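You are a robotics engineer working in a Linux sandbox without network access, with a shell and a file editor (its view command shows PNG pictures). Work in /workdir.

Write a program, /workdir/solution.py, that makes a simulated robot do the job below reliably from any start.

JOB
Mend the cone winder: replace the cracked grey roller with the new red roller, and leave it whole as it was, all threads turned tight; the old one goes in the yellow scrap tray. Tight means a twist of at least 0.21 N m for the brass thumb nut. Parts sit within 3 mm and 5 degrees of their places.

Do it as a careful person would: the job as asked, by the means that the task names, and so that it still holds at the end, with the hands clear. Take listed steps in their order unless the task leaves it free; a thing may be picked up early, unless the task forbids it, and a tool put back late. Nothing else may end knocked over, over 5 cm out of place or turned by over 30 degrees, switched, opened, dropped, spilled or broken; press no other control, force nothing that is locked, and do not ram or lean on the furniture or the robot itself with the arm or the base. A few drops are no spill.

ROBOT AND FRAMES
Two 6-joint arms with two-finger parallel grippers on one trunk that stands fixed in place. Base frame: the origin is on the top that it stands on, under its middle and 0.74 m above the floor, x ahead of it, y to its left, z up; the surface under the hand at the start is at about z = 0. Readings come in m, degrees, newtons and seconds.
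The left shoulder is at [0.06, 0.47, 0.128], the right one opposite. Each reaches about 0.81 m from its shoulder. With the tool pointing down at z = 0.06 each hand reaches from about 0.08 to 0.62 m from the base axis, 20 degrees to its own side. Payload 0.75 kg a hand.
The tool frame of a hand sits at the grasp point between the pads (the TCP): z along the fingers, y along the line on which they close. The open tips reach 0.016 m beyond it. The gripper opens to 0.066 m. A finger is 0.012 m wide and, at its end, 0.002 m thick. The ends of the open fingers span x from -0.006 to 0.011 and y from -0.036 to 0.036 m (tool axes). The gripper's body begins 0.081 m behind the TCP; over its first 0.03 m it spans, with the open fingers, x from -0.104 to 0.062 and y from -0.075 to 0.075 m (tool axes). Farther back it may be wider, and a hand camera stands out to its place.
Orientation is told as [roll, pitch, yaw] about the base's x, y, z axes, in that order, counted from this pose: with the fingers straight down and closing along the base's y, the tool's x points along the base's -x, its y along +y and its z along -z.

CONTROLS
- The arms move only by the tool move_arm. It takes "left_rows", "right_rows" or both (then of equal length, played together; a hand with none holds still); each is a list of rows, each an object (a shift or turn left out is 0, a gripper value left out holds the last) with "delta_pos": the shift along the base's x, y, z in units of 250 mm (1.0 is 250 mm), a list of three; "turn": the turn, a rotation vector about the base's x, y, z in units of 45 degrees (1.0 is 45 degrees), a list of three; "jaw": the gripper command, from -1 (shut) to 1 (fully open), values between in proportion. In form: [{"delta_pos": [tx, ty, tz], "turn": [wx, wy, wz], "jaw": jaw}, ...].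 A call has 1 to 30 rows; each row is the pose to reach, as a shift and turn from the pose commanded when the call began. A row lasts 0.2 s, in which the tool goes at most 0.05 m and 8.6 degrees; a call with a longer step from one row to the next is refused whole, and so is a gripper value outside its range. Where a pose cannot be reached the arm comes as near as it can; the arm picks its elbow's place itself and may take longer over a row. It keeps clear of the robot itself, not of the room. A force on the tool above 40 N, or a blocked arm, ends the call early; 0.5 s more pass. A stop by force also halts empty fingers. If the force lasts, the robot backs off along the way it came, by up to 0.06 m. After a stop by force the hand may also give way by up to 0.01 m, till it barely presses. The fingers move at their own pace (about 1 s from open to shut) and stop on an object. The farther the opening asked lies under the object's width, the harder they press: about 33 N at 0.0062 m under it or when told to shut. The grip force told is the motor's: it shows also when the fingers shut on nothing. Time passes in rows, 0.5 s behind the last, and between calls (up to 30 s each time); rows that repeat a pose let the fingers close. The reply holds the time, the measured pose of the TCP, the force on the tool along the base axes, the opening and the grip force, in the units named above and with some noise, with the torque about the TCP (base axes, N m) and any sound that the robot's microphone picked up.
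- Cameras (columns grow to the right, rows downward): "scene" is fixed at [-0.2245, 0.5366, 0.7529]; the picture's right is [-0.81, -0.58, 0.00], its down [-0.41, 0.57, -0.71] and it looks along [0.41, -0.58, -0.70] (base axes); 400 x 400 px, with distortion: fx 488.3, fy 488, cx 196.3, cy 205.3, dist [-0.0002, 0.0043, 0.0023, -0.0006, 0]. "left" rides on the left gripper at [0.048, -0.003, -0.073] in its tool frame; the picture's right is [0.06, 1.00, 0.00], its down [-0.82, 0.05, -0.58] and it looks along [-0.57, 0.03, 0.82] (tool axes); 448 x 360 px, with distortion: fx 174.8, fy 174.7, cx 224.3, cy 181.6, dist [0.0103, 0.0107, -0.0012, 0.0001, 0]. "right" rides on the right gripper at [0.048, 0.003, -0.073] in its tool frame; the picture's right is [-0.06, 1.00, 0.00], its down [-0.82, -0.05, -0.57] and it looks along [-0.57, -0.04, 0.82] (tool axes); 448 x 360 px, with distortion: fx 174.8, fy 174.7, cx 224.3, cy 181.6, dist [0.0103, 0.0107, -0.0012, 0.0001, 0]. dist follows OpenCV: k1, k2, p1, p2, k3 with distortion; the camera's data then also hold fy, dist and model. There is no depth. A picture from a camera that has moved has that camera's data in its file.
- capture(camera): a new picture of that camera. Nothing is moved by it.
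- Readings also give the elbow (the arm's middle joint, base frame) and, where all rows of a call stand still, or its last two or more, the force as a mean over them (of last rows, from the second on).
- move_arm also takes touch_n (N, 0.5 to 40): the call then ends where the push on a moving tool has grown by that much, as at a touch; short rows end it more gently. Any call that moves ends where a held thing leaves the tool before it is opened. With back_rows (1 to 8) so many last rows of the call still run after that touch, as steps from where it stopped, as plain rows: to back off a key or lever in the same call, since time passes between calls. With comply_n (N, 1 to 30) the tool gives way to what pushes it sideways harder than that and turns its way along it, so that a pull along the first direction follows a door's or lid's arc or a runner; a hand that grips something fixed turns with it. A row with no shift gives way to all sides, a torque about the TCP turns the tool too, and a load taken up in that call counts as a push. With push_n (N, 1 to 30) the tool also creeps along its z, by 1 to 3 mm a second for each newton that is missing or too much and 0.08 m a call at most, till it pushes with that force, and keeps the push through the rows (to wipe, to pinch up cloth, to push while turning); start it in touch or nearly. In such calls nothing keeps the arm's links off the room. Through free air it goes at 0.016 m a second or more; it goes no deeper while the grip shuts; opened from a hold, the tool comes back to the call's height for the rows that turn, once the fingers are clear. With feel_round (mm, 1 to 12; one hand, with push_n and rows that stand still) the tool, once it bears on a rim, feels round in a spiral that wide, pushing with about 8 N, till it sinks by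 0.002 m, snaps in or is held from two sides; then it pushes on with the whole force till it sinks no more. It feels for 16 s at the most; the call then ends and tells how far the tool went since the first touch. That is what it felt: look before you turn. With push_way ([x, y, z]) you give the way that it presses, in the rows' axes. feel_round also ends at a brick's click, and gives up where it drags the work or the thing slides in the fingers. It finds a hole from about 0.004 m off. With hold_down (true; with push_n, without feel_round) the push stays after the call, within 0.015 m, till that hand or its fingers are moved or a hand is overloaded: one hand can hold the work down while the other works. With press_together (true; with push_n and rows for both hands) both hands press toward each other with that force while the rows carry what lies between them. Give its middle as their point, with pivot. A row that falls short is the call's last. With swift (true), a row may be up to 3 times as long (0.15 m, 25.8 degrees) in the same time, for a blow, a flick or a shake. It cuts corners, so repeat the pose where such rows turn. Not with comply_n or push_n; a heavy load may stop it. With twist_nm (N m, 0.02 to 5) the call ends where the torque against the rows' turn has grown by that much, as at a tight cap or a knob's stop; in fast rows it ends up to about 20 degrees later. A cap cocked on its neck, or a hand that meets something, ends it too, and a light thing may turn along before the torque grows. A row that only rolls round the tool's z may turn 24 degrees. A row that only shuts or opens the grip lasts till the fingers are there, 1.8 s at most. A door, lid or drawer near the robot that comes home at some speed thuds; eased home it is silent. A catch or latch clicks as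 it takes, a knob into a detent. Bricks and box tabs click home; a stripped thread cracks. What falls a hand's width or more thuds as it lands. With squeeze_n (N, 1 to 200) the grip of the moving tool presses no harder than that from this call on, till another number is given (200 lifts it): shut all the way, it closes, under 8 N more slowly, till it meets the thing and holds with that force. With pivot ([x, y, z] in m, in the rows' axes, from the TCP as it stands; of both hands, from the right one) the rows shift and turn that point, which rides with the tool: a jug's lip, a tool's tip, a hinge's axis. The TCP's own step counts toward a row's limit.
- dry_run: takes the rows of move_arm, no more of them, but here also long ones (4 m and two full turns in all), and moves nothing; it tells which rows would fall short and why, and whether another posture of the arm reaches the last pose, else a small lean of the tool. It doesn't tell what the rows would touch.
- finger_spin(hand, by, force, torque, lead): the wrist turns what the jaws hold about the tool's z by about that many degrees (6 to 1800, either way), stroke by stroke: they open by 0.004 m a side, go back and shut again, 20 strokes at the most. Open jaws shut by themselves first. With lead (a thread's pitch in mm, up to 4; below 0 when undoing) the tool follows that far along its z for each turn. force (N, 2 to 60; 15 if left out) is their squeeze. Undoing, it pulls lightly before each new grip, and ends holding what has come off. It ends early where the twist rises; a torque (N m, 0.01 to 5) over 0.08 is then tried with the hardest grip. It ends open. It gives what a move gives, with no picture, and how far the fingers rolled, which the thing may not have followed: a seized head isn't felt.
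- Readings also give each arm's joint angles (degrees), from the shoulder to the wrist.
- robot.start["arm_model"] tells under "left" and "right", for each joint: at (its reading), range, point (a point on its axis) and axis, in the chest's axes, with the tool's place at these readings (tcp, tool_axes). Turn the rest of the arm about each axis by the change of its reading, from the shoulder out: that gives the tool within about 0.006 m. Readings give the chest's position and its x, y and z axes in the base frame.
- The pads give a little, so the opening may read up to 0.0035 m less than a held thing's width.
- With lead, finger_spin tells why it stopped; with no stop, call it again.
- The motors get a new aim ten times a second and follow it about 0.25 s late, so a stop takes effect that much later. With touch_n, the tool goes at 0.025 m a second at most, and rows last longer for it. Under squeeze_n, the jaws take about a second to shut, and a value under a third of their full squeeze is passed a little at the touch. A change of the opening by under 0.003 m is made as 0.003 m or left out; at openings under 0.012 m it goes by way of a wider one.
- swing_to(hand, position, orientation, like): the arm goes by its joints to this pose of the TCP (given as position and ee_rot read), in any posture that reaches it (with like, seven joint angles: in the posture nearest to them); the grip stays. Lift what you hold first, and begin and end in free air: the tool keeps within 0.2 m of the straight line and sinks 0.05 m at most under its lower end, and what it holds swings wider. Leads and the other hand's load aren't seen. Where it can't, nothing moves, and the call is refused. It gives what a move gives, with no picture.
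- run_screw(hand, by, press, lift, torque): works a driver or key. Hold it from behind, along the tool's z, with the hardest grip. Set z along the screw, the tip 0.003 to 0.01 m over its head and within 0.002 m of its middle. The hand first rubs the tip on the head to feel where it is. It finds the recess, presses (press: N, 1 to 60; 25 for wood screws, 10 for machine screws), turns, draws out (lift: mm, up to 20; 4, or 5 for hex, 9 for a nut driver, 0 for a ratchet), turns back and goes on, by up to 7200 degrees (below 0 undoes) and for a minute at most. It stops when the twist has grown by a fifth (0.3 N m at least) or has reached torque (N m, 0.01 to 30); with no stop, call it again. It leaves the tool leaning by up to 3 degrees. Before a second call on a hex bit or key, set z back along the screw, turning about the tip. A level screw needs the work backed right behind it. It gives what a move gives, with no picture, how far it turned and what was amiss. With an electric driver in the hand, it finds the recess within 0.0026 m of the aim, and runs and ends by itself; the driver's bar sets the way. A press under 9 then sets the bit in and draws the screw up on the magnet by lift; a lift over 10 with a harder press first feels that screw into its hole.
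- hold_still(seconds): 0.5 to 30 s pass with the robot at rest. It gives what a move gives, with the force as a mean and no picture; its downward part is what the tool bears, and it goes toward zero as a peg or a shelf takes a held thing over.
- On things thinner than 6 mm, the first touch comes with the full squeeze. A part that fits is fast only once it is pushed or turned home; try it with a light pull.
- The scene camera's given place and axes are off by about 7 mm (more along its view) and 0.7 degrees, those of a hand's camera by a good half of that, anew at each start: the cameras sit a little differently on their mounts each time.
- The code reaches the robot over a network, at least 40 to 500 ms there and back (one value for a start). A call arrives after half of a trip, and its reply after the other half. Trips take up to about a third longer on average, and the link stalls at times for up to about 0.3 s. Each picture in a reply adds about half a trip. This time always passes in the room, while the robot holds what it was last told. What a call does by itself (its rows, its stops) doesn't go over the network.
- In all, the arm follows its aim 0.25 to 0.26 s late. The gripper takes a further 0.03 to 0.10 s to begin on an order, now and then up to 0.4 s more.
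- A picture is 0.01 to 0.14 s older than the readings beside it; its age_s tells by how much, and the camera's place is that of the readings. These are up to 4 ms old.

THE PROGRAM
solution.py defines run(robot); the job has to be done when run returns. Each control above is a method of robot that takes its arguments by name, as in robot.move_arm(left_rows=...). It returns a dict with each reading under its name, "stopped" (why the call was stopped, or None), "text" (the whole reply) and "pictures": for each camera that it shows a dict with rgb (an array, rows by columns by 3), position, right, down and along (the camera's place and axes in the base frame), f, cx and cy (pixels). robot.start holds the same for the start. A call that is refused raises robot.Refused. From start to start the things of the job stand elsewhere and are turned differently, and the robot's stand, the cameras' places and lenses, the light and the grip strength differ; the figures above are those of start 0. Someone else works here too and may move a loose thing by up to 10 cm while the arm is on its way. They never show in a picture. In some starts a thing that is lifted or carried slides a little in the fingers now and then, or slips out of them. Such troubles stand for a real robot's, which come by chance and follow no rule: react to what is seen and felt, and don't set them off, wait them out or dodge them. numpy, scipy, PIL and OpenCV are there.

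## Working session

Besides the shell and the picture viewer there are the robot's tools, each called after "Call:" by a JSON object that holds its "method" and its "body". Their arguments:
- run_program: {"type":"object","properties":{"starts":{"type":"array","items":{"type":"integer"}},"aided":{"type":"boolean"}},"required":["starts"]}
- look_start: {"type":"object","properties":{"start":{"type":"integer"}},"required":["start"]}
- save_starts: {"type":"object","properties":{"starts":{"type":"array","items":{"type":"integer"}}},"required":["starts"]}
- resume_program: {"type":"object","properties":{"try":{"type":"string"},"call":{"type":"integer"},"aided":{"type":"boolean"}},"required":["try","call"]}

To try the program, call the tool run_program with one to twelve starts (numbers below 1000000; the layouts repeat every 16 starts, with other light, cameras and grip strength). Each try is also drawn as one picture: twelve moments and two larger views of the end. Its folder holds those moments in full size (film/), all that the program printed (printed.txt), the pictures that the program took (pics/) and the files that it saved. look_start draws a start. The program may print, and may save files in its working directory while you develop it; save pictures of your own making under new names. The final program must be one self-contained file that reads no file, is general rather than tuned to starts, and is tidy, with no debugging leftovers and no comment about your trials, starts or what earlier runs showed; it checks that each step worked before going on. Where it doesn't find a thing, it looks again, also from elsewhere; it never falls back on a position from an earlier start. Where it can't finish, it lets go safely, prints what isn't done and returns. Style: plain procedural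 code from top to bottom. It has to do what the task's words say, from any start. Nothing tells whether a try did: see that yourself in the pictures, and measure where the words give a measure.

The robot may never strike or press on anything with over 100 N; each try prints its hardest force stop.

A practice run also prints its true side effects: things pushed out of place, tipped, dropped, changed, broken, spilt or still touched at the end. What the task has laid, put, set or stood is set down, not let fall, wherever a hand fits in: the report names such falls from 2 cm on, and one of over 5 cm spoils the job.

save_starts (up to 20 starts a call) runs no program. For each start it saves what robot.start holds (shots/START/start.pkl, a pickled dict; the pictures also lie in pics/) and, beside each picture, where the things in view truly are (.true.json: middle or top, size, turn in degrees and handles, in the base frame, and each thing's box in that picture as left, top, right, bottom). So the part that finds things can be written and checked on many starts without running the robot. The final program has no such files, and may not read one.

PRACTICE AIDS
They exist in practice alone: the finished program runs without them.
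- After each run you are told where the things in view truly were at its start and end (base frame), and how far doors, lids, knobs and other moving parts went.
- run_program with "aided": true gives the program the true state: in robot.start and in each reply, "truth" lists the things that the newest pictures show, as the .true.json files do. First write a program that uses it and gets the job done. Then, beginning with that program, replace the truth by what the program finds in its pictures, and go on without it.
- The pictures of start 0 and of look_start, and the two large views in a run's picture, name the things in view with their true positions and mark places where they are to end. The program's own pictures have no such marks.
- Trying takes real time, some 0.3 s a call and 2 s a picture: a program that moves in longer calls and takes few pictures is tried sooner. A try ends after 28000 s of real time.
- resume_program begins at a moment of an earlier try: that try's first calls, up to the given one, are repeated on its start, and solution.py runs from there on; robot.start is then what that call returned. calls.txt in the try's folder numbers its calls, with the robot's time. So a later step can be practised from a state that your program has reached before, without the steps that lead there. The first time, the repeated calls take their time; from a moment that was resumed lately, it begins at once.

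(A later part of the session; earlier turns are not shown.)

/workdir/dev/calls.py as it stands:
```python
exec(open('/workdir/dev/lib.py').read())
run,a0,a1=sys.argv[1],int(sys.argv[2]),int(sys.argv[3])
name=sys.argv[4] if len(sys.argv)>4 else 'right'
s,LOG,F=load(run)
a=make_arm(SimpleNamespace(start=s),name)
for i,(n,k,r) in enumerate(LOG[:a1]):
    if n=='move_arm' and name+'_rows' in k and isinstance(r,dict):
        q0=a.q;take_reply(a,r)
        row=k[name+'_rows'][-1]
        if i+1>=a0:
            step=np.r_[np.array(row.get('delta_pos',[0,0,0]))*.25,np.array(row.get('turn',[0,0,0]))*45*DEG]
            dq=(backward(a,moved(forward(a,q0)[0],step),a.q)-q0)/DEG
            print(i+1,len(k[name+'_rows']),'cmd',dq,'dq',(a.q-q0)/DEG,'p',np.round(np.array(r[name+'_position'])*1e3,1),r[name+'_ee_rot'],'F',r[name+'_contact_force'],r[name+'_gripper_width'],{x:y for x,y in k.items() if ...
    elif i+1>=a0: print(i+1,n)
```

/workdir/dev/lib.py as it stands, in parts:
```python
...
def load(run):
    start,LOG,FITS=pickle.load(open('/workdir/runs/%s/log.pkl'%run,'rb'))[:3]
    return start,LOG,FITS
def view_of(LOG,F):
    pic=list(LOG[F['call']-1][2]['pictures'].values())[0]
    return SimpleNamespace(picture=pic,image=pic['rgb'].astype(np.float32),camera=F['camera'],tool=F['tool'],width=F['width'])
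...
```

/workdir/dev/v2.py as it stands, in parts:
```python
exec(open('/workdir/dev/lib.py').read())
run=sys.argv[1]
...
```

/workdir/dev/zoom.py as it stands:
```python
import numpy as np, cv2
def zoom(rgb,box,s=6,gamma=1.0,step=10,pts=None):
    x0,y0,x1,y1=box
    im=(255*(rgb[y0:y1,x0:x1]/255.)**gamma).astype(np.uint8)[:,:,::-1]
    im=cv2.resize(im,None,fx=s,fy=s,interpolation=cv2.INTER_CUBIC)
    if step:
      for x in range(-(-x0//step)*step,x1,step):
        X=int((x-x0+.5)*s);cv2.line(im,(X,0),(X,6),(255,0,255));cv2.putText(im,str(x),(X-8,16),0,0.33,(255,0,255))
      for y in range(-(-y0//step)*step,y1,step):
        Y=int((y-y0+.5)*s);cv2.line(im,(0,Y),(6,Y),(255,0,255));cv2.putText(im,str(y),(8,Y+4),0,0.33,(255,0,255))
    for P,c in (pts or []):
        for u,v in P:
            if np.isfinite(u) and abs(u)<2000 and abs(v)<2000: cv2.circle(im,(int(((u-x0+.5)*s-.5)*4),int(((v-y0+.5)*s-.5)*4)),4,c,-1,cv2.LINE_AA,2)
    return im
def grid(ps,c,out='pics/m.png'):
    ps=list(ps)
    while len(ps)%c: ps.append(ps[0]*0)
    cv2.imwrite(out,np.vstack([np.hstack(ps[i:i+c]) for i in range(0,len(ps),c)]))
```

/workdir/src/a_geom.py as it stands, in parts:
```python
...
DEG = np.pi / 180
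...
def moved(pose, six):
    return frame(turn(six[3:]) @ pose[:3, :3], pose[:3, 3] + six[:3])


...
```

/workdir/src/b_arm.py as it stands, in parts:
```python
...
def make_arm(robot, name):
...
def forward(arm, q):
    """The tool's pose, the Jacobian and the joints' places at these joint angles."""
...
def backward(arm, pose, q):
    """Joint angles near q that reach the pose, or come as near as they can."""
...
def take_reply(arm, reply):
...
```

```bash
cd /workdir && cat runs/014_start0/printed.txt | cut -c1-200
```

```text
   0 retire 
   2 get_bearings 
  22  survey True right mount [-1.2 -1.5 0.4 | -0.1 0.1 0.0] zeros [-0.   -0.88  0.62 -1.36 -0.58 -2.39] shares [0.88, 0.87, 0.9, 0.91, 0.93, 0.88, 0.89, 0.86]
  22 choose_places 
  27 spots {'far nut': array([ 0.27, -0.46]), 'near nut': array([ 0.34, -0.46]), 'bar': array([ 0.26, -0.56]), 'core': array([ 0.44, -0.47])}
  27 take_off ['core']
  30  look f13 0.87/448 W [171.8 6.1 -0.1 | -0.1 -0.2 -79.8]
  32  look f14 0.87/459 W [171.9 5.8 0.4 | -0.1 -0.2 -79.8]
  36  slide True [0.6 0.4 3.7 | 1.9 -0.4 0.1] w 54.9 F [-3 -9  0] Tz -0.02
  43  settle True [0.2 -0.4 -1.1 | 0.0 -0.2 0.1]
  45  look f16 0.85/257 W [171.9 6.3 0.7 | -0.1 -0.1 -79.8] held 0.73/85 grip [0.7 -0.0 -3.4 | -0.4 1.1 0.1] seat [0.9 0.4 -2.5 | -0.2 1.0 -0.0]
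  45  draw_off 
  52   slide True [0.1 -2.1 -1.8 | 0.3 -0.0 -0.1] w 33.6 F [ 1  3 -6] Tz 0.04
  53   look f18 0.80/246 W [171.7 6.0 -0.0 | -0.1 -0.3 -79.7] held 0.70/82 grip [0.4 0.1 -1.5 | -0.3 0.4 0.1] seat [1.7 -0.4 54.5 | 0.1 -0.5 -0.0]
  53 set_down 
  60  slide True [0.3 -0.0 -0.3 | -0.1 0.2 -0.0] w 33.6 F [ 3  0 10] Tz 0.03
  63 stands f20 0.73/85 [0.4 -0.8 -1.6 | 0.1 0.1 1.4]
  63 unscrew ['far nut']
  67  look f21 0.94/447 W [171.8 6.7 0.8 | -0.1 -0.1 -79.7]
  69  look f22 0.90/465 W [172.2 6.9 1.1 | 0.0 -0.1 -79.8]
  73  slide True [-0.7 0.4 3.4 | 0.0 0.1 -0.2] w 42.3 F [0 2 6] Tz 0.07
  80  roll True lift 0.0 [-0.3 -0.7 -2.5 | -0.6 0.1 0.1] w 26.9 F [-3 -4 -6] Tz -0.03
  82  look f23 0.83/424 W [172.0 6.7 1.2 | -0.2 -0.1 -79.6]
  89  roll True lift 0.2 [0.1 -0.2 1.8 | -0.1 0.2 0.4] w 26.9 F [1 2 4] Tz -0.10
  97  roll True lift 0.5 [0.1 -0.4 -1.1 | -0.2 0.2 0.3] w 27.3 F [ 5 17  6] Tz -0.01
 101  roll True lift 0.8 [0.0 -0.1 -0.4 | -0.4 0.1 0.8] w 27.3 F [-1 -7  0] Tz -0.11
 109  roll True lift 1.0 [0.7 0.6 -2.2 | -0.1 0.1 -0.1] w 27.3 F [ -5 -11   0] Tz -0.06
 114  roll True lift 1.2 [0.1 -0.2 0.7 | -0.4 0.2 0.3] w 27.3 F [ -3 -10   0] Tz -0.04
 116  look f24 0.75/384 W [172.3 6.8 1.5 | -0.1 -0.1 -79.5]
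 120  roll True lift 1.5 [0.3 -0.2 -1.8 | -0.2 -0.3 0.1] w 27.3 F [ -4 -10  -7] Tz -0.10
 127  roll True lift 1.8 [0.8 0.5 -0.4 | -0.1 -0.1 0.4] w 27.3 F [ -4 -11   0] Tz -0.09
 133  roll True lift 2.0 [2.1 2.5 -0.3 | 0.1 -0.6 -0.2] w 25.5 F [ -7 -11   2] Tz -0.01
 139  roll True lift 2.3 [-0.0 -0.2 -0.2 | -0.5 0.5 0.3] w 25.5 F [ 5 13  6] Tz -0.04
 145  roll True lift 2.5 [0.5 0.4 1.1 | -0.4 -0.4 0.1] w 25.5 F [ -8 -26  -1] Tz -0.07
 147  look f25 0.61/318 W [172.4 6.7 1.2 | -0.1 -0.2 -79.4]
 152  roll True lift 2.8 [0.8 0.7 -1.6 | -0.1 0.1 0.3] w 25.5 F [ -4 -12   0] Tz -0.07
 156  roll True lift 3.0 [0.4 0.0 0.3 | -0.2 0.0 0.4] w 25.5 F [ -7 -20  -1] Tz -0.06
 160  roll True lift 3.3 [0.6 0.2 0.1 | -0.2 -0.1 -0.1] w 25.5 F [-2 -1  3] Tz -0.04
 168  roll True lift 3.5 [1.1 1.1 1.0 | 0.1 0.0 0.1] w 25.5 F [0 3 4] Tz -0.06
 172  roll True lift 3.8 [0.1 -0.5 1.8 | -0.2 0.0 0.3] w 25.5 F [-3 -7  0] Tz 0.00
 174  look f26 0.65/335 W [172.3 6.7 1.1 | -0.3 -0.1 -79.5]
 177  roll True lift 4.0 [0.5 0.0 1.9 | -0.3 -0.2 0.3] w 25.5 F [-1 -5  1] Tz -0.07
 184  roll True lift 4.2 [0.6 0.3 -1.9 | -0.0 0.0 0.2] w 25.5 F [0 2 0] Tz -0.05
 190  roll True lift 4.5 [0.2 -0.3 2.9 | 0.0 -0.2 0.3] w 25.5 F [ -7 -22   0] Tz -0.12
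 197  roll True lift 4.8 [0.4 0.0 -3.8 | 0.4 -0.4 0.2] w 25.5 F [-4 -7 -5] Tz -0.06
 202  roll True lift 5.0 [0.5 0.2 2.5 | 0.8 -0.1 0.4] w 25.5 F [-1 -2  5] Tz -0.08
 204  look f27 0.62/315 W [172.0 6.7 1.3 | -0.1 -0.3 -79.4]
 208  roll True lift 5.2 [0.0 0.4 -0.0 | 0.7 -0.3 0.3] w 25.5 F [ -9 -22 -10] Tz -0.06
 216  roll True lift 5.5 [0.9 1.2 1.1 | 0.6 -0.4 0.5] w 25.5 F [ -6 -10   0] Tz -0.11
 224  roll True lift 5.8 [1.0 1.8 0.4 | 0.4 -0.4 0.2] w 25.5 F [-2 -7 -1] Tz -0.10
 230  roll True lift 6.0 [-0.0 0.1 -2.4 | -0.0 0.4 0.4] w 25.5 F [ 5 18  6] Tz -0.02
 236  roll True lift 6.0 [0.2 0.5 1.3 | 0.0 0.1 0.3] w 25.5 F [-1 -6  0] Tz -0.07
 238  look f28 0.65/339 W [171.9 6.7 1.0 | -0.1 -0.3 -79.6]
 245  roll True lift 6.0 [0.5 1.0 -1.9 | -0.4 0.1 0.2] w 25.5 F [-1 -2  0] Tz -0.09
 252  look f30 0.87/328 W [172.5 6.9 1.2 | 0.1 -0.2 -79.8] held 0.92/65 grip [-0.2 0.1 1.6 | -0.9 0.0 0.0] seat [0.7 0.5 5.4 | -0.0 -0.6 0.5]
 252  draw_off 
 254   slide True [1.5 1.7 0.6 | -0.0 -0.3 0.0] w 25.2 F [-2 -2 -8] Tz -0.02
 255   look f32 0.91/343 W [172.3 6.8 1.2 | 0.1 -0.1 -79.7] held 0.89/62 grip [-0.1 0.2 1.5 | -1.0 -0.1 0.1] seat [-1.5 -1.2 17.3 | -0.0 0.2 0.4]
 255 set_down 
 263  slide True [0.2 0.3 -2.0 | -0.3 -0.1 -0.0] w 25.2 F [-3 -1 26] Tz -0.02
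 266 stands f34 0.88/75 [0.0 -0.8 0.9 | 0.4 0.1 -1.4]
 266 unscrew ['near nut']
 270  look f35 0.84/360 W [173.0 6.6 0.7 | 0.1 0.0 -79.8]
 272  look f36 0.84/347 W [173.0 6.5 0.8 | 0.2 0.0 -79.9]
 276  slide True [0.7 -0.4 3.2 | 2.2 -0.2 0.0] w 42.0 F [-1 -7 -7] Tz -0.01
 283  roll True lift 0.0 [0.1 -0.5 -0.1 | -0.3 -0.4 0.3] w 26.9 F [1 6 1] Tz -0.11
 285  look f37 0.84/328 W [172.7 6.3 0.7 | 0.1 -0.2 -79.9]
 290  roll True lift 0.2 [-0.2 -0.3 1.7 | -0.1 -0.0 0.1] w 26.9 F [ -2 -10   0] Tz -0.02
 296  roll True lift 0.5 [0.0 0.0 0.2 | 0.0 0.2 0.4] w 27.3 F [-1 -7 -6] Tz -0.06
 301  roll True lift 0.8 [0.0 0.1 -1.5 | -0.5 0.3 0.6] w 27.3 F [ 1  8 -2] Tz -0.12
 307  roll True lift 1.0 [0.1 -0.1 1.1 | -1.0 -0.1 0.2] w 27.3 F [-2 -8  0] Tz -0.05
 313  roll True lift 1.2 [0.5 0.5 0.8 | -0.6 0.1 -0.1] w 27.3 F [-2 -6  0] Tz -0.02
 315  look f38 0.81/310 W [172.4 6.5 1.3 | -0.3 -0.2 -80.0]
 320  roll True lift 1.5 [1.5 2.5 1.1 | -0.1 -0.7 0.3] w 25.5 F [ -5 -24   0] Tz -0.04
 325  roll True lift 1.8 [0.7 0.9 -0.4 | 0.0 -0.1 0.5] w 25.5 F [ -1 -10   5] Tz -0.13
 331  roll True lift 2.0 [0.5 0.7 0.0 | 0.2 -0.1 0.1] w 25.5 F [ -3 -16   1] Tz -0.14
 339  roll True lift 2.3 [0.8 1.2 1.5 | 0.6 -0.1 0.1] w 25.2 F [0 0 5] Tz -0.05
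 345  roll True lift 2.5 [0.7 0.7 1.6 | 0.7 -0.2 0.3] w 25.5 F [ -3 -12   1] Tz -0.13
 347  look f39 0.77/293 W [172.5 6.7 1.3 | -0.5 -0.3 -80.1]
 354  roll True lift 2.8 [0.3 0.5 -1.7 | 0.5 0.7 0.2] w 25.5 F [ 1 12  6] Tz -0.02
 362  roll True lift 3.0 [1.8 2.4 -0.3 | 0.4 -0.6 0.4] w 25.5 F [-2 -8  0] Tz -0.12
 368  roll True lift 3.3 [0.5 0.8 -2.0 | -0.1 -0.0 0.3] w 25.5 F [ 2 15  9] Tz -0.02
 374  roll True lift 3.5 [0.9 1.1 -0.9 | 0.2 -0.5 0.4] w 25.5 F [ -5 -24   0] Tz -0.09
 377  settle False [-0.3 0.1 6.1 | 1.0 0.1 0.2]
 377  XX unscrew: the hand is held up at the near nut
Traceback (most recent call last):
  File "solution.py", line 1255, in run
    try: _run(_Proxy(robot))
         ~~~~^^^^^^^^^^^^^^^
  File "solution.py", line 1173, in run
    (unscrew if "nut" in name else take_off)(job, right, name)
    ~~~~~~~~~~~~~~~~~~~~~~~~~~~~~~~~~~~~~~~~^^^^^^^^^^^^^^^^^^
  File "solution.py", line 1225, in g
    try: r=f(*a,**k)
           ~^^^^^^^^
  File "solution.py", line 1119, in unscrew
    grip_nut(arm, name, lift, -SWING, 200 if stroke < 2 else 15)
    ~~~~~~~~^^^^^^^^^^^^^^^^^^^^^^^^^^^^^^^^^^^^^^^^^^^^^^^^^^^^
  File "solution.py", line 1107, in grip_nut
    must(nudge(arm, goal, PAD) and settle(arm, goal, PAD, 0.8 * MM, 2 * MM, 4), "the hand is held up at the %s" % name)
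    ~~~~^^^^^^^^^^^^^^^^^^^^^^^^^^^^^^^^^^^^^^^^^^^^^^^^^^^^^^^^^^^^^^^^^^^^^^^^^^^^^^^^^^^^^^^^^^^^^^^^^^^^^^^^^^^^^^^
  File "solution.py", line 722, in must
    raise Trouble(why)
<run_path>.Trouble: the hand is held up at the near nut
cpu 7.2 calls 377 pics 34
```

```bash
cd /workdir && python3 dev/calls.py 014_start0 345 377 | cut -c1-230; echo; tail -40 runs/014_start6/printed.txt | head -14 | cut -c1-200; 
```

```text
345 13 cmd [  0.19  -0.68   1.12  -1.16  -1.65 -89.3 ] dq [ -0.02   0.03  -0.1   -0.     0.35 -89.69] p [121.5   0.2  70.6] [0.7, 2.0, 51.9] F [-3.0, -12.4, 1.3] 0.0255  
346 1 cmd [ 0. -0.  0. -0.  0. -0.] dq [-0.   -0.1   0.19 -0.01 -0.31 -0.  ] p [121.6   0.4  70.5] [0.8, 1.8, 51.9] F [-1.5, -2.5, 1.9] 0.0353  
347 capture
348 13 cmd [-0.62 -0.82  1.4   1.48 -2.11 88.87] dq [-0.26  0.14 -0.18  0.13 -0.41 89.17] p [123.7   2.2  70.2] [-1.5, 1.1, -37.6] F [-1.3, -6.0, 1.0] 0.0353  
349 11 cmd [ 0.16 -1.27 -0.74 -0.07  0.69  0.44] dq [ 0.08 -0.03 -0.89 -0.09  0.95  0.83] p [123.5   3.5  74.9] [-1.5, 1.0, -38.3] F [-0.7, -8.2, -6.6] 0.0353  
350 8 cmd [ 0.07  1.13  0.05  0.06  0.66 -0.37] dq [ 0.01  0.03 -0.04  0.06  0.33 -0.11] p [123.1   2.6  74.9] [-1.8, 0.9, -38.2] F [0.7, 4.2, 3.3] 0.0353  
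351 3 cmd [ 0.06  0.    0.    0.01  0.39 -0.27] dq [ 0.1  -0.01  0.04 -0.   -0.03 -0.1 ] p [122.3   2.6  74.8] [-1.8, 0.9, -38.0] F [2.4, 8.6, 3.2] 0.0353  
352 3 cmd [-0.16  0.    0.    0.01  0.36 -0.17] dq [ 0.   -0.02  0.12 -0.07  0.63 -0.46] p [122.1  -0.2  74.4] [-2.4, 0.5, -37.5] F [-0.3, -4.7, -0.3] 0.0353  
353 1 cmd [-0. -0. -0.  0.  0. -0.] dq [-0.01  0.01 -0.01 -0.05 -0.08  0.  ] p [122.4   0.1  74.4] [-2.3, 0.5, -37.5] F [0.5, 2.4, 1.8] 0.0255 {'squeeze_n': 15} 
354 13 cmd [  0.61  -1.08   1.77  -1.49  -2.61 -88.77] dq [  0.32  -0.26   0.43  -0.67  -0.68 -88.88] p [122.    0.7  74.3] [0.2, 1.5, 51.9] F [1.3, 12.0, 6.2] 0.0255  
355 1 cmd [ 0. -0.  0.  0. -0. -0.] dq [-0.02  0.02  0.26 -0.01 -0.28 -0.32] p [122.1   0.3  72.8] [0.2, 1.5, 52.2] F [1.7, 12.0, 3.8] 0.0353  
356 14 cmd [-1.   -0.97  1.66  2.51 -2.64 88.41] dq [-0.5  -0.02  0.46  1.21 -0.91 89.09] p [122.4   1.   70.7] [-1.7, 1.4, -37.8] F [0.4, 6.4, 1.0] 0.0353  
357 8 cmd [ 0.16 -1.16 -0.08 -0.38  0.16  0.39] dq [ 0.02 -0.05 -0.04 -0.37  0.28  0.15] p [123.3   0.1  71.3] [-1.7, 1.0, -37.8] F [1.3, 3.3, -4.9] 0.0353  
358 3 cmd [ 0.13 -0.01 -0.01 -0.01 -0.39  0.23] dq [-0.02 -0.04 -0.03  0.1   0.01  0.45] p [123.2   0.3  71.8] [-1.7, 1.1, -38.3] F [1.2, 3.4, -4.2] 0.0353  
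359 3 cmd [ 0.16 -0.   -0.   -0.13 -0.22 -0.19] dq [ 0.43 -0.05 -0.01 -0.44 -0.28  0.07] p [121.3   1.6  72.2] [-1.2, 0.9, -37.8] F [0.8, 1.5, -4.6] 0.0353  
360 3 cmd [-0.27  0.    0.01  0.31  0.24 -0.29] dq [-0.03  0.04 -0.17  0.23  0.12 -0.1 ] p [120.8   2.1  72.7] [-1.3, 1.1, -37.8] F [0.5, 2.9, -6.0] 0.0353  
361 1 cmd [ 0. -0. -0.  0. -0. -0.] dq [-0.06 -0.07  0.07  0.28  0.08 -0.15] p [120.3   1.6  73. ] [-1.5, 1.3, -37.8] F [1.2, 9.7, 0.3] 0.0255 {'squeeze_n': 15} 
362 13 cmd [  0.82  -1.59   2.66  -2.83  -3.4  -88.13] dq [ -0.25  -0.1    0.13   0.34   0.64 -89.9 ] p [120.7  -1.1  73.3] [1.3, 2.2, 51.8] F [-2.5, -8.3, 0.3] 0.0255  
363 1 cmd [ 0.  0. -0. -0.  0.  0.] dq [-0.13 -0.07  0.05 -0.26 -0.4  -0.46] p [122.8  -0.2  73.6] [1.3, 1.7, 52.2] F [-1.1, -5.1, -4.7] 0.0353  
364 14 cmd [-0.8  -1.7   2.93  2.57 -4.2  88.37] dq [ 0.15 -0.01 -0.31 -0.44 -0.54 90.25] p [123.6   3.   75.1] [-0.8, 1.3, -37.8] F [3.0, 6.9, -1.6] 0.0353  
365 3 cmd [0.04 0.01 0.01 0.17 0.65 0.07] dq [ 0.04  0.   -0.04  0.19  0.16  0.08] p [122.6   2.8  75.3] [-1.0, 1.4, -37.9] F [1.8, 4.8, -2.7] 0.0353  
366 9 cmd [ 0.01  1.07  0.27 -0.08  0.25  0.01] dq [-0.05 -0.01 -0.    0.02  0.46 -0.05] p [122.7   1.2  75.4] [-1.4, 1.2, -37.9] F [0.8, 3.8, 1.6] 0.0353  
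367 1 cmd [-0. -0.  0. -0.  0.  0.] dq [ 0.06 -0.02  0.1   0.01  0.14  0.06] p [122.    0.3  75.1] [-1.6, 1.1, -37.9] F [-1.3, -3.9, -0.2] 0.0255 {'squeeze_n': 15} 
368 14 cmd [  0.32  -0.66   1.09  -1.2   -1.66 -89.4 ] dq [  0.03  -0.04   0.05  -0.06  -0.04 -89.62] p [121.9   0.4  75.2] [1.1, 1.5, 51.8] F [1.6, 14.6, 8.8] 0.0255  
369 1 cmd [-0. -0. -0.  0.  0. -0.] dq [ 0.01  0.02  0.05 -0.23 -0.05 -0.03] p [122.6   0.2  74.8] [0.9, 1.4, 51.9] F [1.4, 8.3, 3.8] 0.0353  
370 13 cmd [-0.47 -0.71  1.2   1.4  -1.85 89.05] dq [-0.01 -0.    0.39 -0.02 -0.3  89.67] p [122.7  -0.9  72.9] [-1.5, 0.8, -37.8] F [-2.4, -14.6, -4.5] 0.0353  
371 3 cmd [-0.03 -0.   -0.01  0.26 -0.56 -0.21] dq [-0.03  0.01 -0.13  0.22 -0.11 -0.11] p [122.4   0.2  73.5] [-1.4, 1.1, -37.8] F [-2.6, -14.6, -2.3] 0.0353  
372 3 cmd [-0.   -0.   -0.    0.04 -0.27  0.2 ] dq [ 0.01  0.01 -0.07  0.23 -0.18  0.14] p [121.7   1.3  73.8] [-1.3, 1.4, -38.0] F [-1.5, -12.2, -0.3] 0.0353  
373 1 cmd [-0. -0. -0. -0.  0.  0.] dq [ 0.03 -0.02  0.07 -0.04  0.08  0.04] p [121.5   0.7  73.6] [-1.4, 1.3, -38.0] F [-0.9, -2.6, 6.0] 0.0255 {'squeeze_n': 15} 
374 14 cmd [  0.49  -0.8    1.31  -1.52  -1.86 -89.26] dq [ -0.15   0.22  -0.51   0.29   0.88 -89.98] p [121.6   0.2  74.4] [1.3, 2.0, 51.8] F [-4.8, -23.6, 0.3] 0.0255  
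375 1 cmd [ 0. -0.  0.  0. -0. -0.] dq [-0.09 -0.01 -0.27  0.2  -0.16 -0.65] p [122.    2.1  75.8] [1.7, 1.7, 52.3] F [-3.8, -18.0, -0.5] 0.0353  
376 14 cmd [-0.24 -0.84  1.43  0.63 -1.44 89.83] dq [ 0.09  0.13 -0.34 -0.77  0.21 90.59] p [124.    2.5  76.3] [-1.4, 1.0, -38.0] F [-0.5, -13.0, -1.6] 0.0353  
377 8 cmd [ 0.11  1.05  0.14  0.13  0.15 -0.2 ] dq [ 0.16  0.99  0.12 -0.07 -0.04  0.27] p [122.7   1.2  67.5] [-2.3, 0.4, -38.1] F [-0.5, -10.0, 1.3] 0.0353  

 387  roll True lift 4.8 [0.8 1.1 0.0 | -0.1 -0.0 0.5] w 25.5 F [-2 -6  5] Tz -0.11
 391  roll True lift 5.0 [0.2 0.2 1.4 | -0.2 -0.2 0.3] w 25.5 F [ 0 -1  6] Tz -0.11
 393  look f41 0.68/251 W [137.4 -107.7 1.3 | -0.4 -0.0 -80.9]
 400  roll True lift 5.2 [0.3 0.4 -1.6 | 0.7 -0.1 0.3] w 25.5 F [-1  0  0] Tz -0.03
 406  roll True lift 5.5 [0.1 -0.1 -0.3 | 0.9 -0.0 0.5] w 25.5 F [-1  1 13] Tz -0.15
 413  roll True lift 5.8 [0.2 0.3 0.8 | 0.6 0.1 0.5] w 25.5 F [1 7 0] Tz -0.16
 417  roll True lift 6.0 [-0.4 -0.2 0.0 | 0.1 -0.3 0.5] w 25.5 F [0 5 1] Tz -0.12
 421  roll True lift 6.0 [0.8 0.8 -0.3 | 0.1 -0.1 -0.0] w 25.3 F [-2  2  2] Tz -0.03
 423  look f42 0.71/258 W [137.6 -107.5 1.0 | -0.0 0.1 -80.8]
 430  roll True lift 6.0 [0.0 -0.6 -2.7 | 0.0 0.1 0.0] w 25.5 F [0 5 0] Tz -0.05
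 436  look f44 0.75/180 W [138.0 -107.3 2.5 | 0.0 0.2 -80.7] held 0.89/62 grip [-0.2 0.3 -0.2 | 0.4 -0.6 0.3] seat [-0.4 0.4 4.0 | 0.1 -0.4 -0.1]
 436  draw_off 
 438   slide True [-0.8 1.2 0.7 | 0.3 -0.5 -0.1] w 25.2 F [ -1   0 -12] Tz 0.03
 439   look f46 0.88/203 W [137.8 -107.6 1.5 | -0.2 0.3 -80.9] held 0.79/55 grip [-0.4 0.3 -0.0 | 0.4 -0.4 0.3] seat [0.4 -1.2 18.2 | -0.3 0.5 0.3]
```

```bash
cd /workdir && cat > dev/sf.py <<'EOF'
# show fits: sf.py RUN [-z half] f1 f2 ...   (matched edge points, green = inlier)
exec(open('/workdir/dev/lib.py').read())
run=sys.argv[1];args=sys.argv[2:];half=None
if args[0]=='-z': half=int(args[1]);args=args[2:]
start,LOG,FITS=load(run)
ps=[]
for a in args:
    F=FITS[int(a.lstrip('f'))];v=view_of(LOG,F);uv=F['uv'];ok=np.abs(F['miss'])<0.7
    h=half or 180
    c=(uv.min(0)+uv.max(0))/2 if len(uv) else np.array([224,180])
    x0=int(np.clip(c[0]-h,0,448-2*h));y0=int(np.clip(c[1]-h,0,360-2*h))
    im=zoom(v.picture['rgb'],(x0,y0,x0+2*h,y0+2*h),s=480/(2*h),step=0,pts=[(uv[ok],(0,255,0)),(uv[~ok],(0,0,255))])
    im=np.ascontiguousarray(im[::-1,::-1]);cv2.putText(im,'%s call %d %.2f/%d'%(a,F['call'],F['share'],F['count']),(3,14),0,0.5,(255,0,255));ps.append(im)
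grid(ps,min(3,len(ps)))
EOF
head -16 runs/014_start13/printed.txt | cut -c1-200; python3 dev/sf.py 014_start13 -z 110 -4 -3 -2 -1
```

```text
   0 retire 
   2 get_bearings 
  22  survey True right mount [0.0 1.8 -2.3 | -0.1 0.4 0.0] zeros [-0.   -0.52  0.33 -3.03  0.59  0.71] shares [0.86, 0.88, 0.93, 0.9, 0.91, 0.93, 0.88, 0.86]
  22 choose_places 
  27 spots {'far nut': array([ 0.27, -0.46]), 'near nut': array([ 0.34, -0.46]), 'bar': array([ 0.26, -0.56]), 'core': array([ 0.44, -0.46])}
  27 take_off ['core']
  30  look f13 0.84/438 W [185.3 -155.5 0.2 | -0.0 -0.2 -90.0]
  32  look f14 0.84/435 W [185.1 -155.3 0.3 | 0.0 -0.2 -90.0]
  36  slide True [0.5 1.4 3.2 | 0.7 -0.5 -0.1] w 55.1 F [1 2 6] Tz 0.00
  39  settle True [-0.1 0.1 1.2 | 0.5 -0.1 0.2]
  41  look f16 0.88/284 W [185.5 -155.3 0.6 | 0.1 -0.4 -90.0] held 0.74/84 grip [0.2 -0.7 -0.2 | -0.5 -0.3 0.2] seat [-0.0 -1.1 -0.5 | -0.3 -0.1 0.3]
  41  draw_off 
  48   slide True [-0.9 -0.0 -1.6 | -0.4 0.4 0.2] w 34.0 F [ 1  2 -9] Tz 0.00
  49   XX look: the core is not to be seen in the hand
  49   XX draw_off: the core is not to be seen in the hand
  49  XX take_off: the core is not to be seen in the hand
```

View /workdir/pics/m.png

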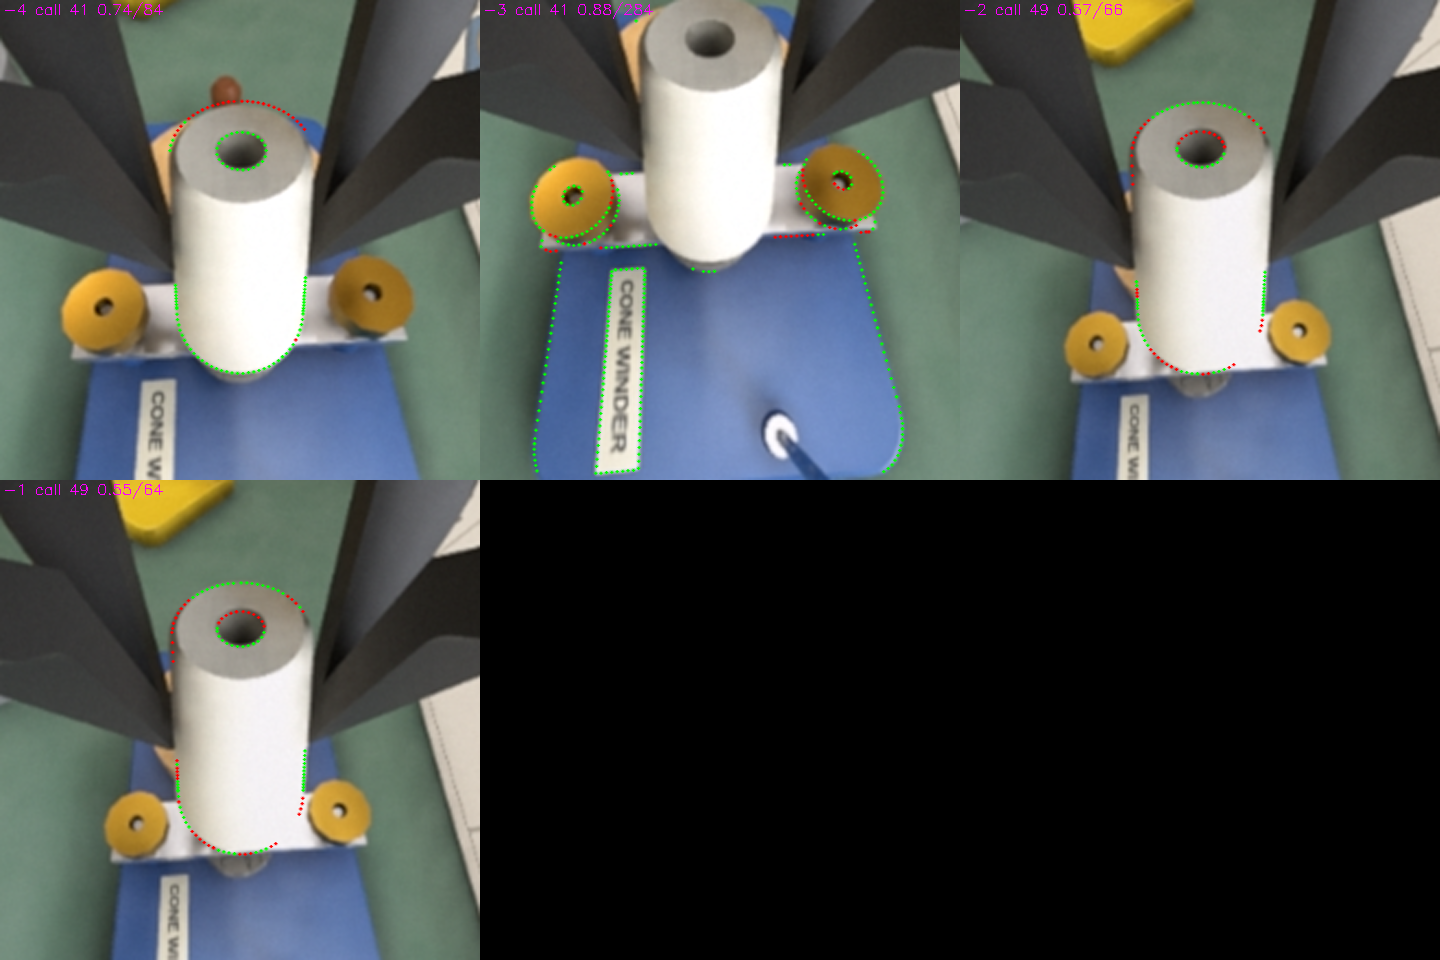

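```bash
cd /workdir && cat dev/kfit.py | head -40; cat > dev/tq.py <<'EOF'
exec(open('/workdir/dev/lib.py').read())
run,a0,a1=sys.argv[1],int(sys.argv[2]),int(sys.argv[3])
name=sys.argv[4] if len(sys.argv)>4 else 'right'
s,LOG,F=load(run)
a=make_arm(SimpleNamespace(start=s),name)
t0=np.zeros(6)
for i,(n,k,r) in enumerate(LOG[:a1]):
    if n=='move_arm' and name+'_rows' in k and isinstance(r,dict):
        q0=a.q;take_reply(a,r)
        row=k[name+'_rows'][-1]
        tau=-forward(a,a.q)[1].T@np.r_[r[name+'_contact_force'],r[name+'_ft_torque']]
        if i+1>=a0:
            step=np.r_[np.array(row.get('delta_pos',[0,0,0]))*.25,np.array(row.get('turn',[0,0,0]))*45*DEG]
            dq=(backward(a,moved(forward(a,q0)[0],step),a.q)-q0)/DEG
            f=lambda v:' '.join('%6.2f'%x for x in v)
            print('%3d'%(i+1),'cmd',f(dq),'| dq',f((a.q-q0)/DEG),'| tau',f(tau),'| %.1f'%(a.width*1e3))
EOF
python3 dev/tq.py 014_start0 1 80
```

```text
import sys;sys.path.insert(0,'dev')
from ba import *
v,views=pickle.load(open('dev/views2.pkl','rb'));M=model(v)
for s0 in(8,13):
    st=pickle.load(open(f'runs/006_start{s0}/log.pkl','rb'))[0];m=arm_model(st,'right')
    D=[]
    for s,r,p,Ct,C,W in views[:27]:
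        if s!=s0: continue
        o=observe(p,C,M,Ct,r['right_gripper_width'],2,('plate','wheel','label','hole','core'));P,q,n=[np.vstack([x[k] for x in o]) for k in(1,2,3)]
        D.append((p,P,q,n,ik(m,read_pose(r,'right'),qread(r,'right')),read_pose(r,'right'),C))
    M0=inv(D[0][5])@cam_pose(D[0][0]);W0=[V[5] for V in views if V[0]==s0][0]
    def load(q):
        T,J,pt=fk(m,q);cs=[(pt[1]+pt[2])/2,(pt[2]+pt[4])/2,T[:3,3]-0.12*T[:3,2]];ms=[0.8,0.9,0.9];first=[1,2,5]
        tau=np.zeros(6)
        for c,mm,k in zip(cs,ms,[1,3,5]):
            for j in range(k+1): tau[j]+=J[3:,j]@np.cross(c-pt[j],[0,0,-9.81*mm])
        return tau
    def pred(x,d):
        q=d[4];T=fk(m,q+np.radians(x[6:12]+x[15:21]*load(q)))[0]@inv(fk(m,q)[0])@cam_pose(d[0])@inv(M0)
        C=M0.copy();C[:3,3]+=x[:3]*1e-3;C[:3,:3]=rotv(np.radians(x[3:6]))@C[:3,:3]
        W=frame(rotv([0,0,np.radians(x[14])])@W0[:3,:3],W0[:3,3]+[x[12]*1e-3,x[13]*1e-3,0])
        return inv(W)@frame(rotv(np.radians([x[21],x[22],0])),[0,0,x[23]*1e-3])@T@C
    sg=np.r_[[4]*3,[.4]*3,[3]*6,.5,.5,.5,[0.3]*3,[1]*3,.01,.01,.01]
    f=least_squares(lambda x:np.concatenate([x/sg]+[((project(d[0],pred(x,d),d[1])-d[2])*d[3]).sum(1)/0.5 for d in D]),np.zeros(24),loss='soft_l1')
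    x=f.x;print('cam',x[:6],'joints',x[6:12],'W',x[12:15],'flex',x[15:21],x[21:],np.median(np.abs(f.fun))*0.5)
    for d in D:
        C=pred(x,d);e=gap(C@inv(M0),d[6]@inv(M0));print(e[:3]*1e3,np.degrees(e[3:]),'%.2f'%np.median(np.abs(((project(d[0],C,d[1])-d[2])*d[3]).sum(1))),load(d[4]),np.degrees(d[4]))
  2 cmd  10.67 -27.62  33.47   0.32  -7.02  10.82 | dq  10.62 -26.51  32.21   0.15  -6.15  10.84 | tau   0.45   0.27   4.41   0.37   2.49   0.08 | 66.1
  3 cmd   9.75  12.86 -11.99  -4.95   7.53 -81.32 | dq   8.82  12.05 -11.63  -3.18   8.34 -81.76 | tau   0.14  -0.61  -2.94   0.03  -1.55  -0.04 | 66.1
  5 cmd   6.07  20.43 -17.76   3.35  -0.43  19.34 | dq   6.23  20.39 -17.42   3.04  -0.58  19.20 | tau   0.57  -2.12  -6.06   0.36  -3.51   0.00 | 66.1
  7 cmd  -0.81 -15.32  32.69   0.80 -29.42  -0.26 | dq  -0.45 -13.64  31.73   0.74 -28.79  -0.05 | tau   0.02   0.55   5.39   0.06   3.21  -0.03 | 50.0
  9 cmd   0.00  -1.56  -4.48   0.01   5.60  -0.07 | dq  -0.24  -1.37  -3.66   0.08   4.83  -0.29 | tau  -0.06  -3.10  -2.34   0.07   0.30   0.02 | 39.9
 10 cmd  -3.80   2.68  -4.70  -0.84   3.12 -35.88 | dq  -4.17   1.11  -4.84   0.41   3.89 -36.18 | tau  -0.51  -0.74  -4.00  -0.33  -2.51  -0.06 | 39.9
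 12 cmd   3.90  13.19 -20.28   1.24   6.08  83.73 | dq   3.91  14.06 -21.78   0.17   7.49  83.58 | tau  -0.46  -1.98  -6.10  -0.09  -3.87   0.07 | 66.1
 14 cmd   0.13   2.51  -5.01   0.65   2.16  40.72 | dq   0.61   2.54  -4.78   0.05   1.92  40.85 | tau  -0.36  -1.88  -4.70   0.07  -3.08   0.07 | 50.0
 16 cmd  -7.13 -15.44  22.83  15.20 -11.48  15.79 | dq  -6.86 -13.50  21.57  14.63 -10.80  16.50 | tau   0.85   0.65   5.75  -0.28   3.71   0.08 | 66.1
 18 cmd   0.00  -0.59  -5.59  -0.23   5.56   1.59 | dq  -0.08  -0.42  -4.86  -0.04   5.06   1.76 | tau  -0.45  -3.14  -2.35   0.13   0.17   0.04 | 32.9
 19 cmd  10.27  -2.34   2.12 -22.59  -6.21 -68.38 | dq   8.84  -1.23  -0.46 -19.63  -3.70 -70.65 | tau   0.32   0.54   5.72   0.19   3.88  -0.07 | 32.9
 21 cmd  -1.80  -3.61  15.62   3.48 -28.76 -31.90 | dq  -2.11  -3.63  15.70   4.75 -28.42 -33.31 | tau  -0.89   0.93   5.84  -0.26   3.36   0.05 | 66.1
 23 cmd -24.51 -34.60  25.99  -1.14  34.49 -37.51 | dq -26.06 -34.96  23.62   0.45  36.24 -39.02 | tau  -0.11   0.26   4.04  -0.35   2.71  -0.03 | 66.1
 24 cmd -38.43  12.23  -8.80 -10.62  -1.11 -37.94 | dq -39.19  11.31  -7.83 -10.08  -0.92 -38.97 | tau   0.12  -1.01  -4.58  -0.54  -2.57  -0.02 | 66.1
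 26 cmd -25.91   8.19  -8.25  -0.22  -4.92 -25.28 | dq -25.63   8.37  -8.24  -0.17  -4.99 -25.02 | tau   0.12  -1.50  -5.20  -0.35  -2.93  -0.05 | 66.1
 28 cmd  64.99 -19.42  16.48  10.74   5.20  64.13 | dq  64.81 -19.88  16.51   9.54   6.12  64.39 | tau   0.20  -0.92  -4.51   0.40  -2.38   0.02 | 66.1
 29 cmd  26.26  56.05 -57.60   0.65   0.80  15.93 | dq  25.89  56.36 -57.57   0.76   0.30  15.90 | tau  -0.41  -2.55  -6.73   0.03  -4.46  -0.04 | 66.1
 31 cmd   0.22   0.69   4.33  -0.28  -3.89  -0.27 | dq   0.24   0.74   3.35  -0.31  -3.56  -0.44 | tau   0.19   3.54   3.22   0.02   0.68  -0.04 | 54.9
 33 cmd  -0.17   0.30   1.25   0.06  -0.91   0.18 | dq   0.03   0.44   1.62  -0.00  -1.21   0.11 | tau  -0.41   2.59   3.28  -0.27   1.22   0.01 | 54.9
 34 cmd  -0.07   0.50   1.24   0.02  -1.38   0.04 | dq   0.02   0.43   0.71  -0.01  -0.82   0.00 | tau  -0.73   3.11   2.90  -0.26   0.62  -0.00 | 54.9
 35 cmd  -0.09   0.46   0.79   0.03  -1.04   0.04 | dq  -0.00   0.67   0.76  -0.00  -1.11   0.27 | tau   0.24   2.24   2.04   0.06   0.31  -0.01 | 54.9
 36 cmd  -0.08   0.47   0.17   0.03  -0.19  -0.23 | dq  -0.01   0.40   0.33   0.01  -0.19  -0.01 | tau  -0.27   0.11  -1.96  -0.14  -1.48  -0.01 | 54.9
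 37 cmd  -0.07  -3.12   2.00   0.01  -2.24  -0.21 | dq  -0.14  -0.86   1.55  -0.01  -2.08  -0.09 | tau   0.09   1.21   6.38  -0.18   4.47  -0.04 | 54.9
 38 cmd   0.16  -0.20  -1.09   0.02   1.00  -0.12 | dq  -0.01  -0.16  -0.14   0.01   0.53  -0.50 | tau   0.25  -4.06  -2.73   0.25   0.03   0.03 | 54.9
 39 cmd   0.08  -0.11  -0.22   0.04   0.11   0.37 | dq   0.01  -0.31  -0.32   0.05   0.22   0.01 | tau   0.19  -1.73   1.49   0.20   1.91   0.02 | 54.9
 40 cmd   0.07   0.59   0.67  -0.06  -0.33   0.37 | dq  -0.02  -0.04   0.30   0.04  -0.36   0.37 | tau  -0.03   1.98   5.81   0.02   3.64   0.06 | 54.9
 41 cmd   0.09  -0.00   0.00  -0.08   0.06   0.01 | dq   0.26  -0.10   0.19  -0.22  -0.07   0.29 | tau   0.69  -0.15   2.25   0.14   2.14   0.01 | 54.9
 42 cmd  -0.17  -0.00  -0.00   0.14  -0.36  -0.29 | dq  -0.00  -0.01  -0.03  -0.00   0.03   0.00 | tau  -0.38  -1.75  -2.00  -0.03  -0.69  -0.01 | 54.9
 43 cmd  -0.17  -0.00  -0.00   0.13  -0.14  -0.29 | dq  -0.24   0.05  -0.12   0.39  -0.10  -0.30 | tau  -0.62   0.06   2.34  -0.21   1.66  -0.03 | 54.9
 44 cmd   0.00  -0.00   0.00  -0.00  -0.00   0.00 | dq  -0.03  -0.07   0.08   0.04  -0.10  -0.03 | tau   0.11  -0.21   1.64   0.06   1.30  -0.03 | 33.6
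 46 cmd  -0.46  -1.18  -1.43   0.64   1.57  -0.48 | dq  -0.17  -0.41  -1.06   0.25   1.37  -0.16 | tau  -0.34  -4.11  -3.35   0.03  -0.46  -0.02 | 33.6
 47 cmd  -0.23  -0.46  -0.93   0.31   1.29  -0.29 | dq  -0.31  -0.11  -1.30   0.63   1.46  -0.42 | tau  -0.27  -4.40  -3.13  -0.08  -0.16   0.03 | 33.6
 48 cmd   0.16  -0.23  -1.19  -0.30   1.43   0.23 | dq  -0.01  -0.15  -1.13  -0.00   1.28   0.04 | tau  -0.76  -3.81  -2.05  -0.39   0.49  -0.03 | 33.6
 49 cmd   0.09  -0.20  -1.04  -0.30   1.33   0.15 | dq   0.15  -0.10  -1.26  -0.36   1.44  -0.07 | tau  -0.64  -4.28  -2.92  -0.14  -0.01  -0.02 | 33.6
 50 cmd  -0.16  -0.15  -1.15   0.09   1.31   0.22 | dq  -0.26  -0.10  -1.10  -0.04   1.29   0.09 | tau  -0.08  -3.89  -2.58  -0.02   0.10   0.05 | 33.6
 51 cmd   0.20  -0.16  -1.17   0.09   1.20   0.15 | dq   0.01  -0.10  -1.77  -0.02   1.63   0.37 | tau   0.06  -4.34  -3.36  -0.01  -0.40   0.01 | 33.6
 52 cmd   0.20   0.06  -1.19   0.10   1.10  -0.19 | dq   0.30  -0.04  -1.12   0.05   0.76  -0.17 | tau   0.16  -2.95  -1.08   0.01   0.83   0.05 | 33.6
 54 cmd -24.92 -54.16  67.54  -1.50 -11.29 -14.59 | dq -25.68 -56.24  65.13  -0.65  -8.87 -15.73 | tau  -0.04   0.15   3.14  -0.14   2.35  -0.00 | 33.6
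 55 cmd -50.36  33.11 -32.46  -0.21  -0.26 -50.17 | dq -50.58  32.84 -31.89   0.33  -0.07 -50.54 | tau  -0.05  -1.81  -5.44  -0.07  -2.50  -0.05 | 33.6
 56 cmd   0.16   5.52  12.52  -0.00 -17.68   0.11 | dq  -0.10   5.23  11.86  -0.17 -17.28   0.16 | tau   0.06   2.13   2.50  -0.06   0.34  -0.01 | 33.6
 58 cmd  -0.46   0.98   1.29   0.84  -2.15  -1.02 | dq  -0.21   0.96   1.60   0.83  -2.38  -0.76 | tau  -0.23   2.07   2.43  -0.06   0.32   0.01 | 33.6
 59 cmd  -0.10   0.37   0.67   0.03  -1.19  -0.11 | dq  -0.14   0.34   0.53   0.02  -0.87  -0.18 | tau  -0.05   1.95   1.78   0.03  -0.01   0.00 | 33.6
 60 cmd   0.16   0.32   0.47   0.03  -0.97   0.18 | dq  -0.01   0.28   0.29   0.12  -0.87  -0.09 | tau  -0.01   3.32   3.08   0.09   0.01   0.00 | 33.6
 61 cmd   0.00  -0.00   0.00   0.00  -0.00   0.00 | dq  -0.04   0.03   0.33   0.23  -0.46  -0.27 | tau  -0.14   1.99   2.30  -0.05   0.30  -0.01 | 50.8
 62 cmd  -0.00  -4.65  -4.00  -0.08   6.51   0.18 | dq   0.03  -2.79  -3.32  -0.14   6.10   0.36 | tau   0.30  -3.28  -2.62   0.12   0.17   0.01 | 50.8
 64 cmd  -0.00  -2.62  -3.87  -0.12   6.49   0.34 | dq  -0.01  -2.46  -3.99  -0.00   6.45   0.18 | tau   0.14  -3.52  -2.71   0.04   0.32  -0.01 | 65.8
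 65 cmd  50.11 -31.06  34.11   0.50  -2.31  49.81 | dq  51.19 -31.65  31.61  -1.59   0.13  51.76 | tau   0.37   0.48   3.93   0.21   2.70   0.01 | 65.8
 66 cmd  20.63  57.77 -71.98   1.44  13.15 100.15 | dq  21.00  57.76 -71.17   0.56  13.63 100.33 | tau   0.12  -2.13  -5.38   0.08  -3.67   0.03 | 65.8
 68 cmd  -0.18   1.53   4.09  -0.20  -5.55   0.08 | dq   0.08   1.45   3.31  -0.12  -5.17   0.36 | tau   0.22   3.20   2.96   0.16   0.72   0.05 | 42.3
 70 cmd  -0.09   0.35   0.98  -0.20  -1.17  -0.19 | dq  -0.09   0.22   1.35  -0.13  -1.53  -0.01 | tau  -0.31   2.50   2.27  -0.28   0.48  -0.07 | 42.3
 71 cmd  -0.00   0.34   1.20  -0.08  -1.48  -0.18 | dq  -0.02   0.22   1.29   0.01  -1.51  -0.06 | tau  -0.35   2.99   2.49  -0.26   0.40   0.00 | 42.3
 72 cmd   0.16   0.34   1.13  -0.08  -1.55  -0.12 | dq  -0.02   0.61   0.66  -0.18  -1.13  -0.32 | tau   0.32   2.89   2.40  -0.07   0.39  -0.06 | 42.3
 73 cmd   0.04   0.55   0.46   0.10  -0.88   0.20 | dq   0.01   0.41   0.85  -0.04  -1.39  -0.01 | tau  -0.09   2.50   1.65   0.05  -0.08   0.06 | 42.3
 74 cmd  -0.20  -0.16   0.30   0.78  -0.64  44.80 | dq  -0.37   0.10   0.68   0.02  -0.36  44.21 | tau   1.43   1.60  -0.50   0.63  -1.00   0.18 | 43.4
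 75 cmd   0.40  -2.32  -0.56   0.15   0.37   0.98 | dq   0.65  -0.34  -0.51   0.46  -0.09   1.65 | tau   0.01  -1.23   2.23   0.12   2.40   0.05 | 42.3
 76 cmd  -0.23  -0.09  -0.12  -0.37   0.43  -0.61 | dq  -0.01  -0.21   0.03   0.04   0.60  -0.41 | tau   0.13  -4.23  -2.88   0.02  -0.11  -0.01 | 42.3
 77 cmd  -0.23  -0.01  -0.01  -0.39  -0.41  -0.21 | dq  -0.29   0.04  -0.33  -0.34  -0.33  -0.30 | tau  -0.09  -2.65  -1.32  -0.10   0.25   0.00 | 42.3
 78 cmd   0.16   0.01   0.01  -0.03   0.61   0.20 | dq   0.04  -0.09  -0.08  -0.29   0.58   0.11 | tau   0.44  -2.15  -0.01   0.08   1.22   0.01 | 42.3
 79 cmd  -0.00  -0.00   0.00  -0.00   0.00   0.00 | dq   0.04  -0.04   0.03  -0.06   0.14   0.05 | tau   0.71  -1.58  -1.14   0.24  -0.15   0.01 | 26.9
 80 cmd   0.85  -1.97   3.46  -2.47  -4.38 -88.43 | dq  -0.06  -0.02   0.01   0.35  -0.37 -90.04 | tau  -0.81  -2.71  -2.42  -0.15  -0.48  -0.02 | 26.9
```

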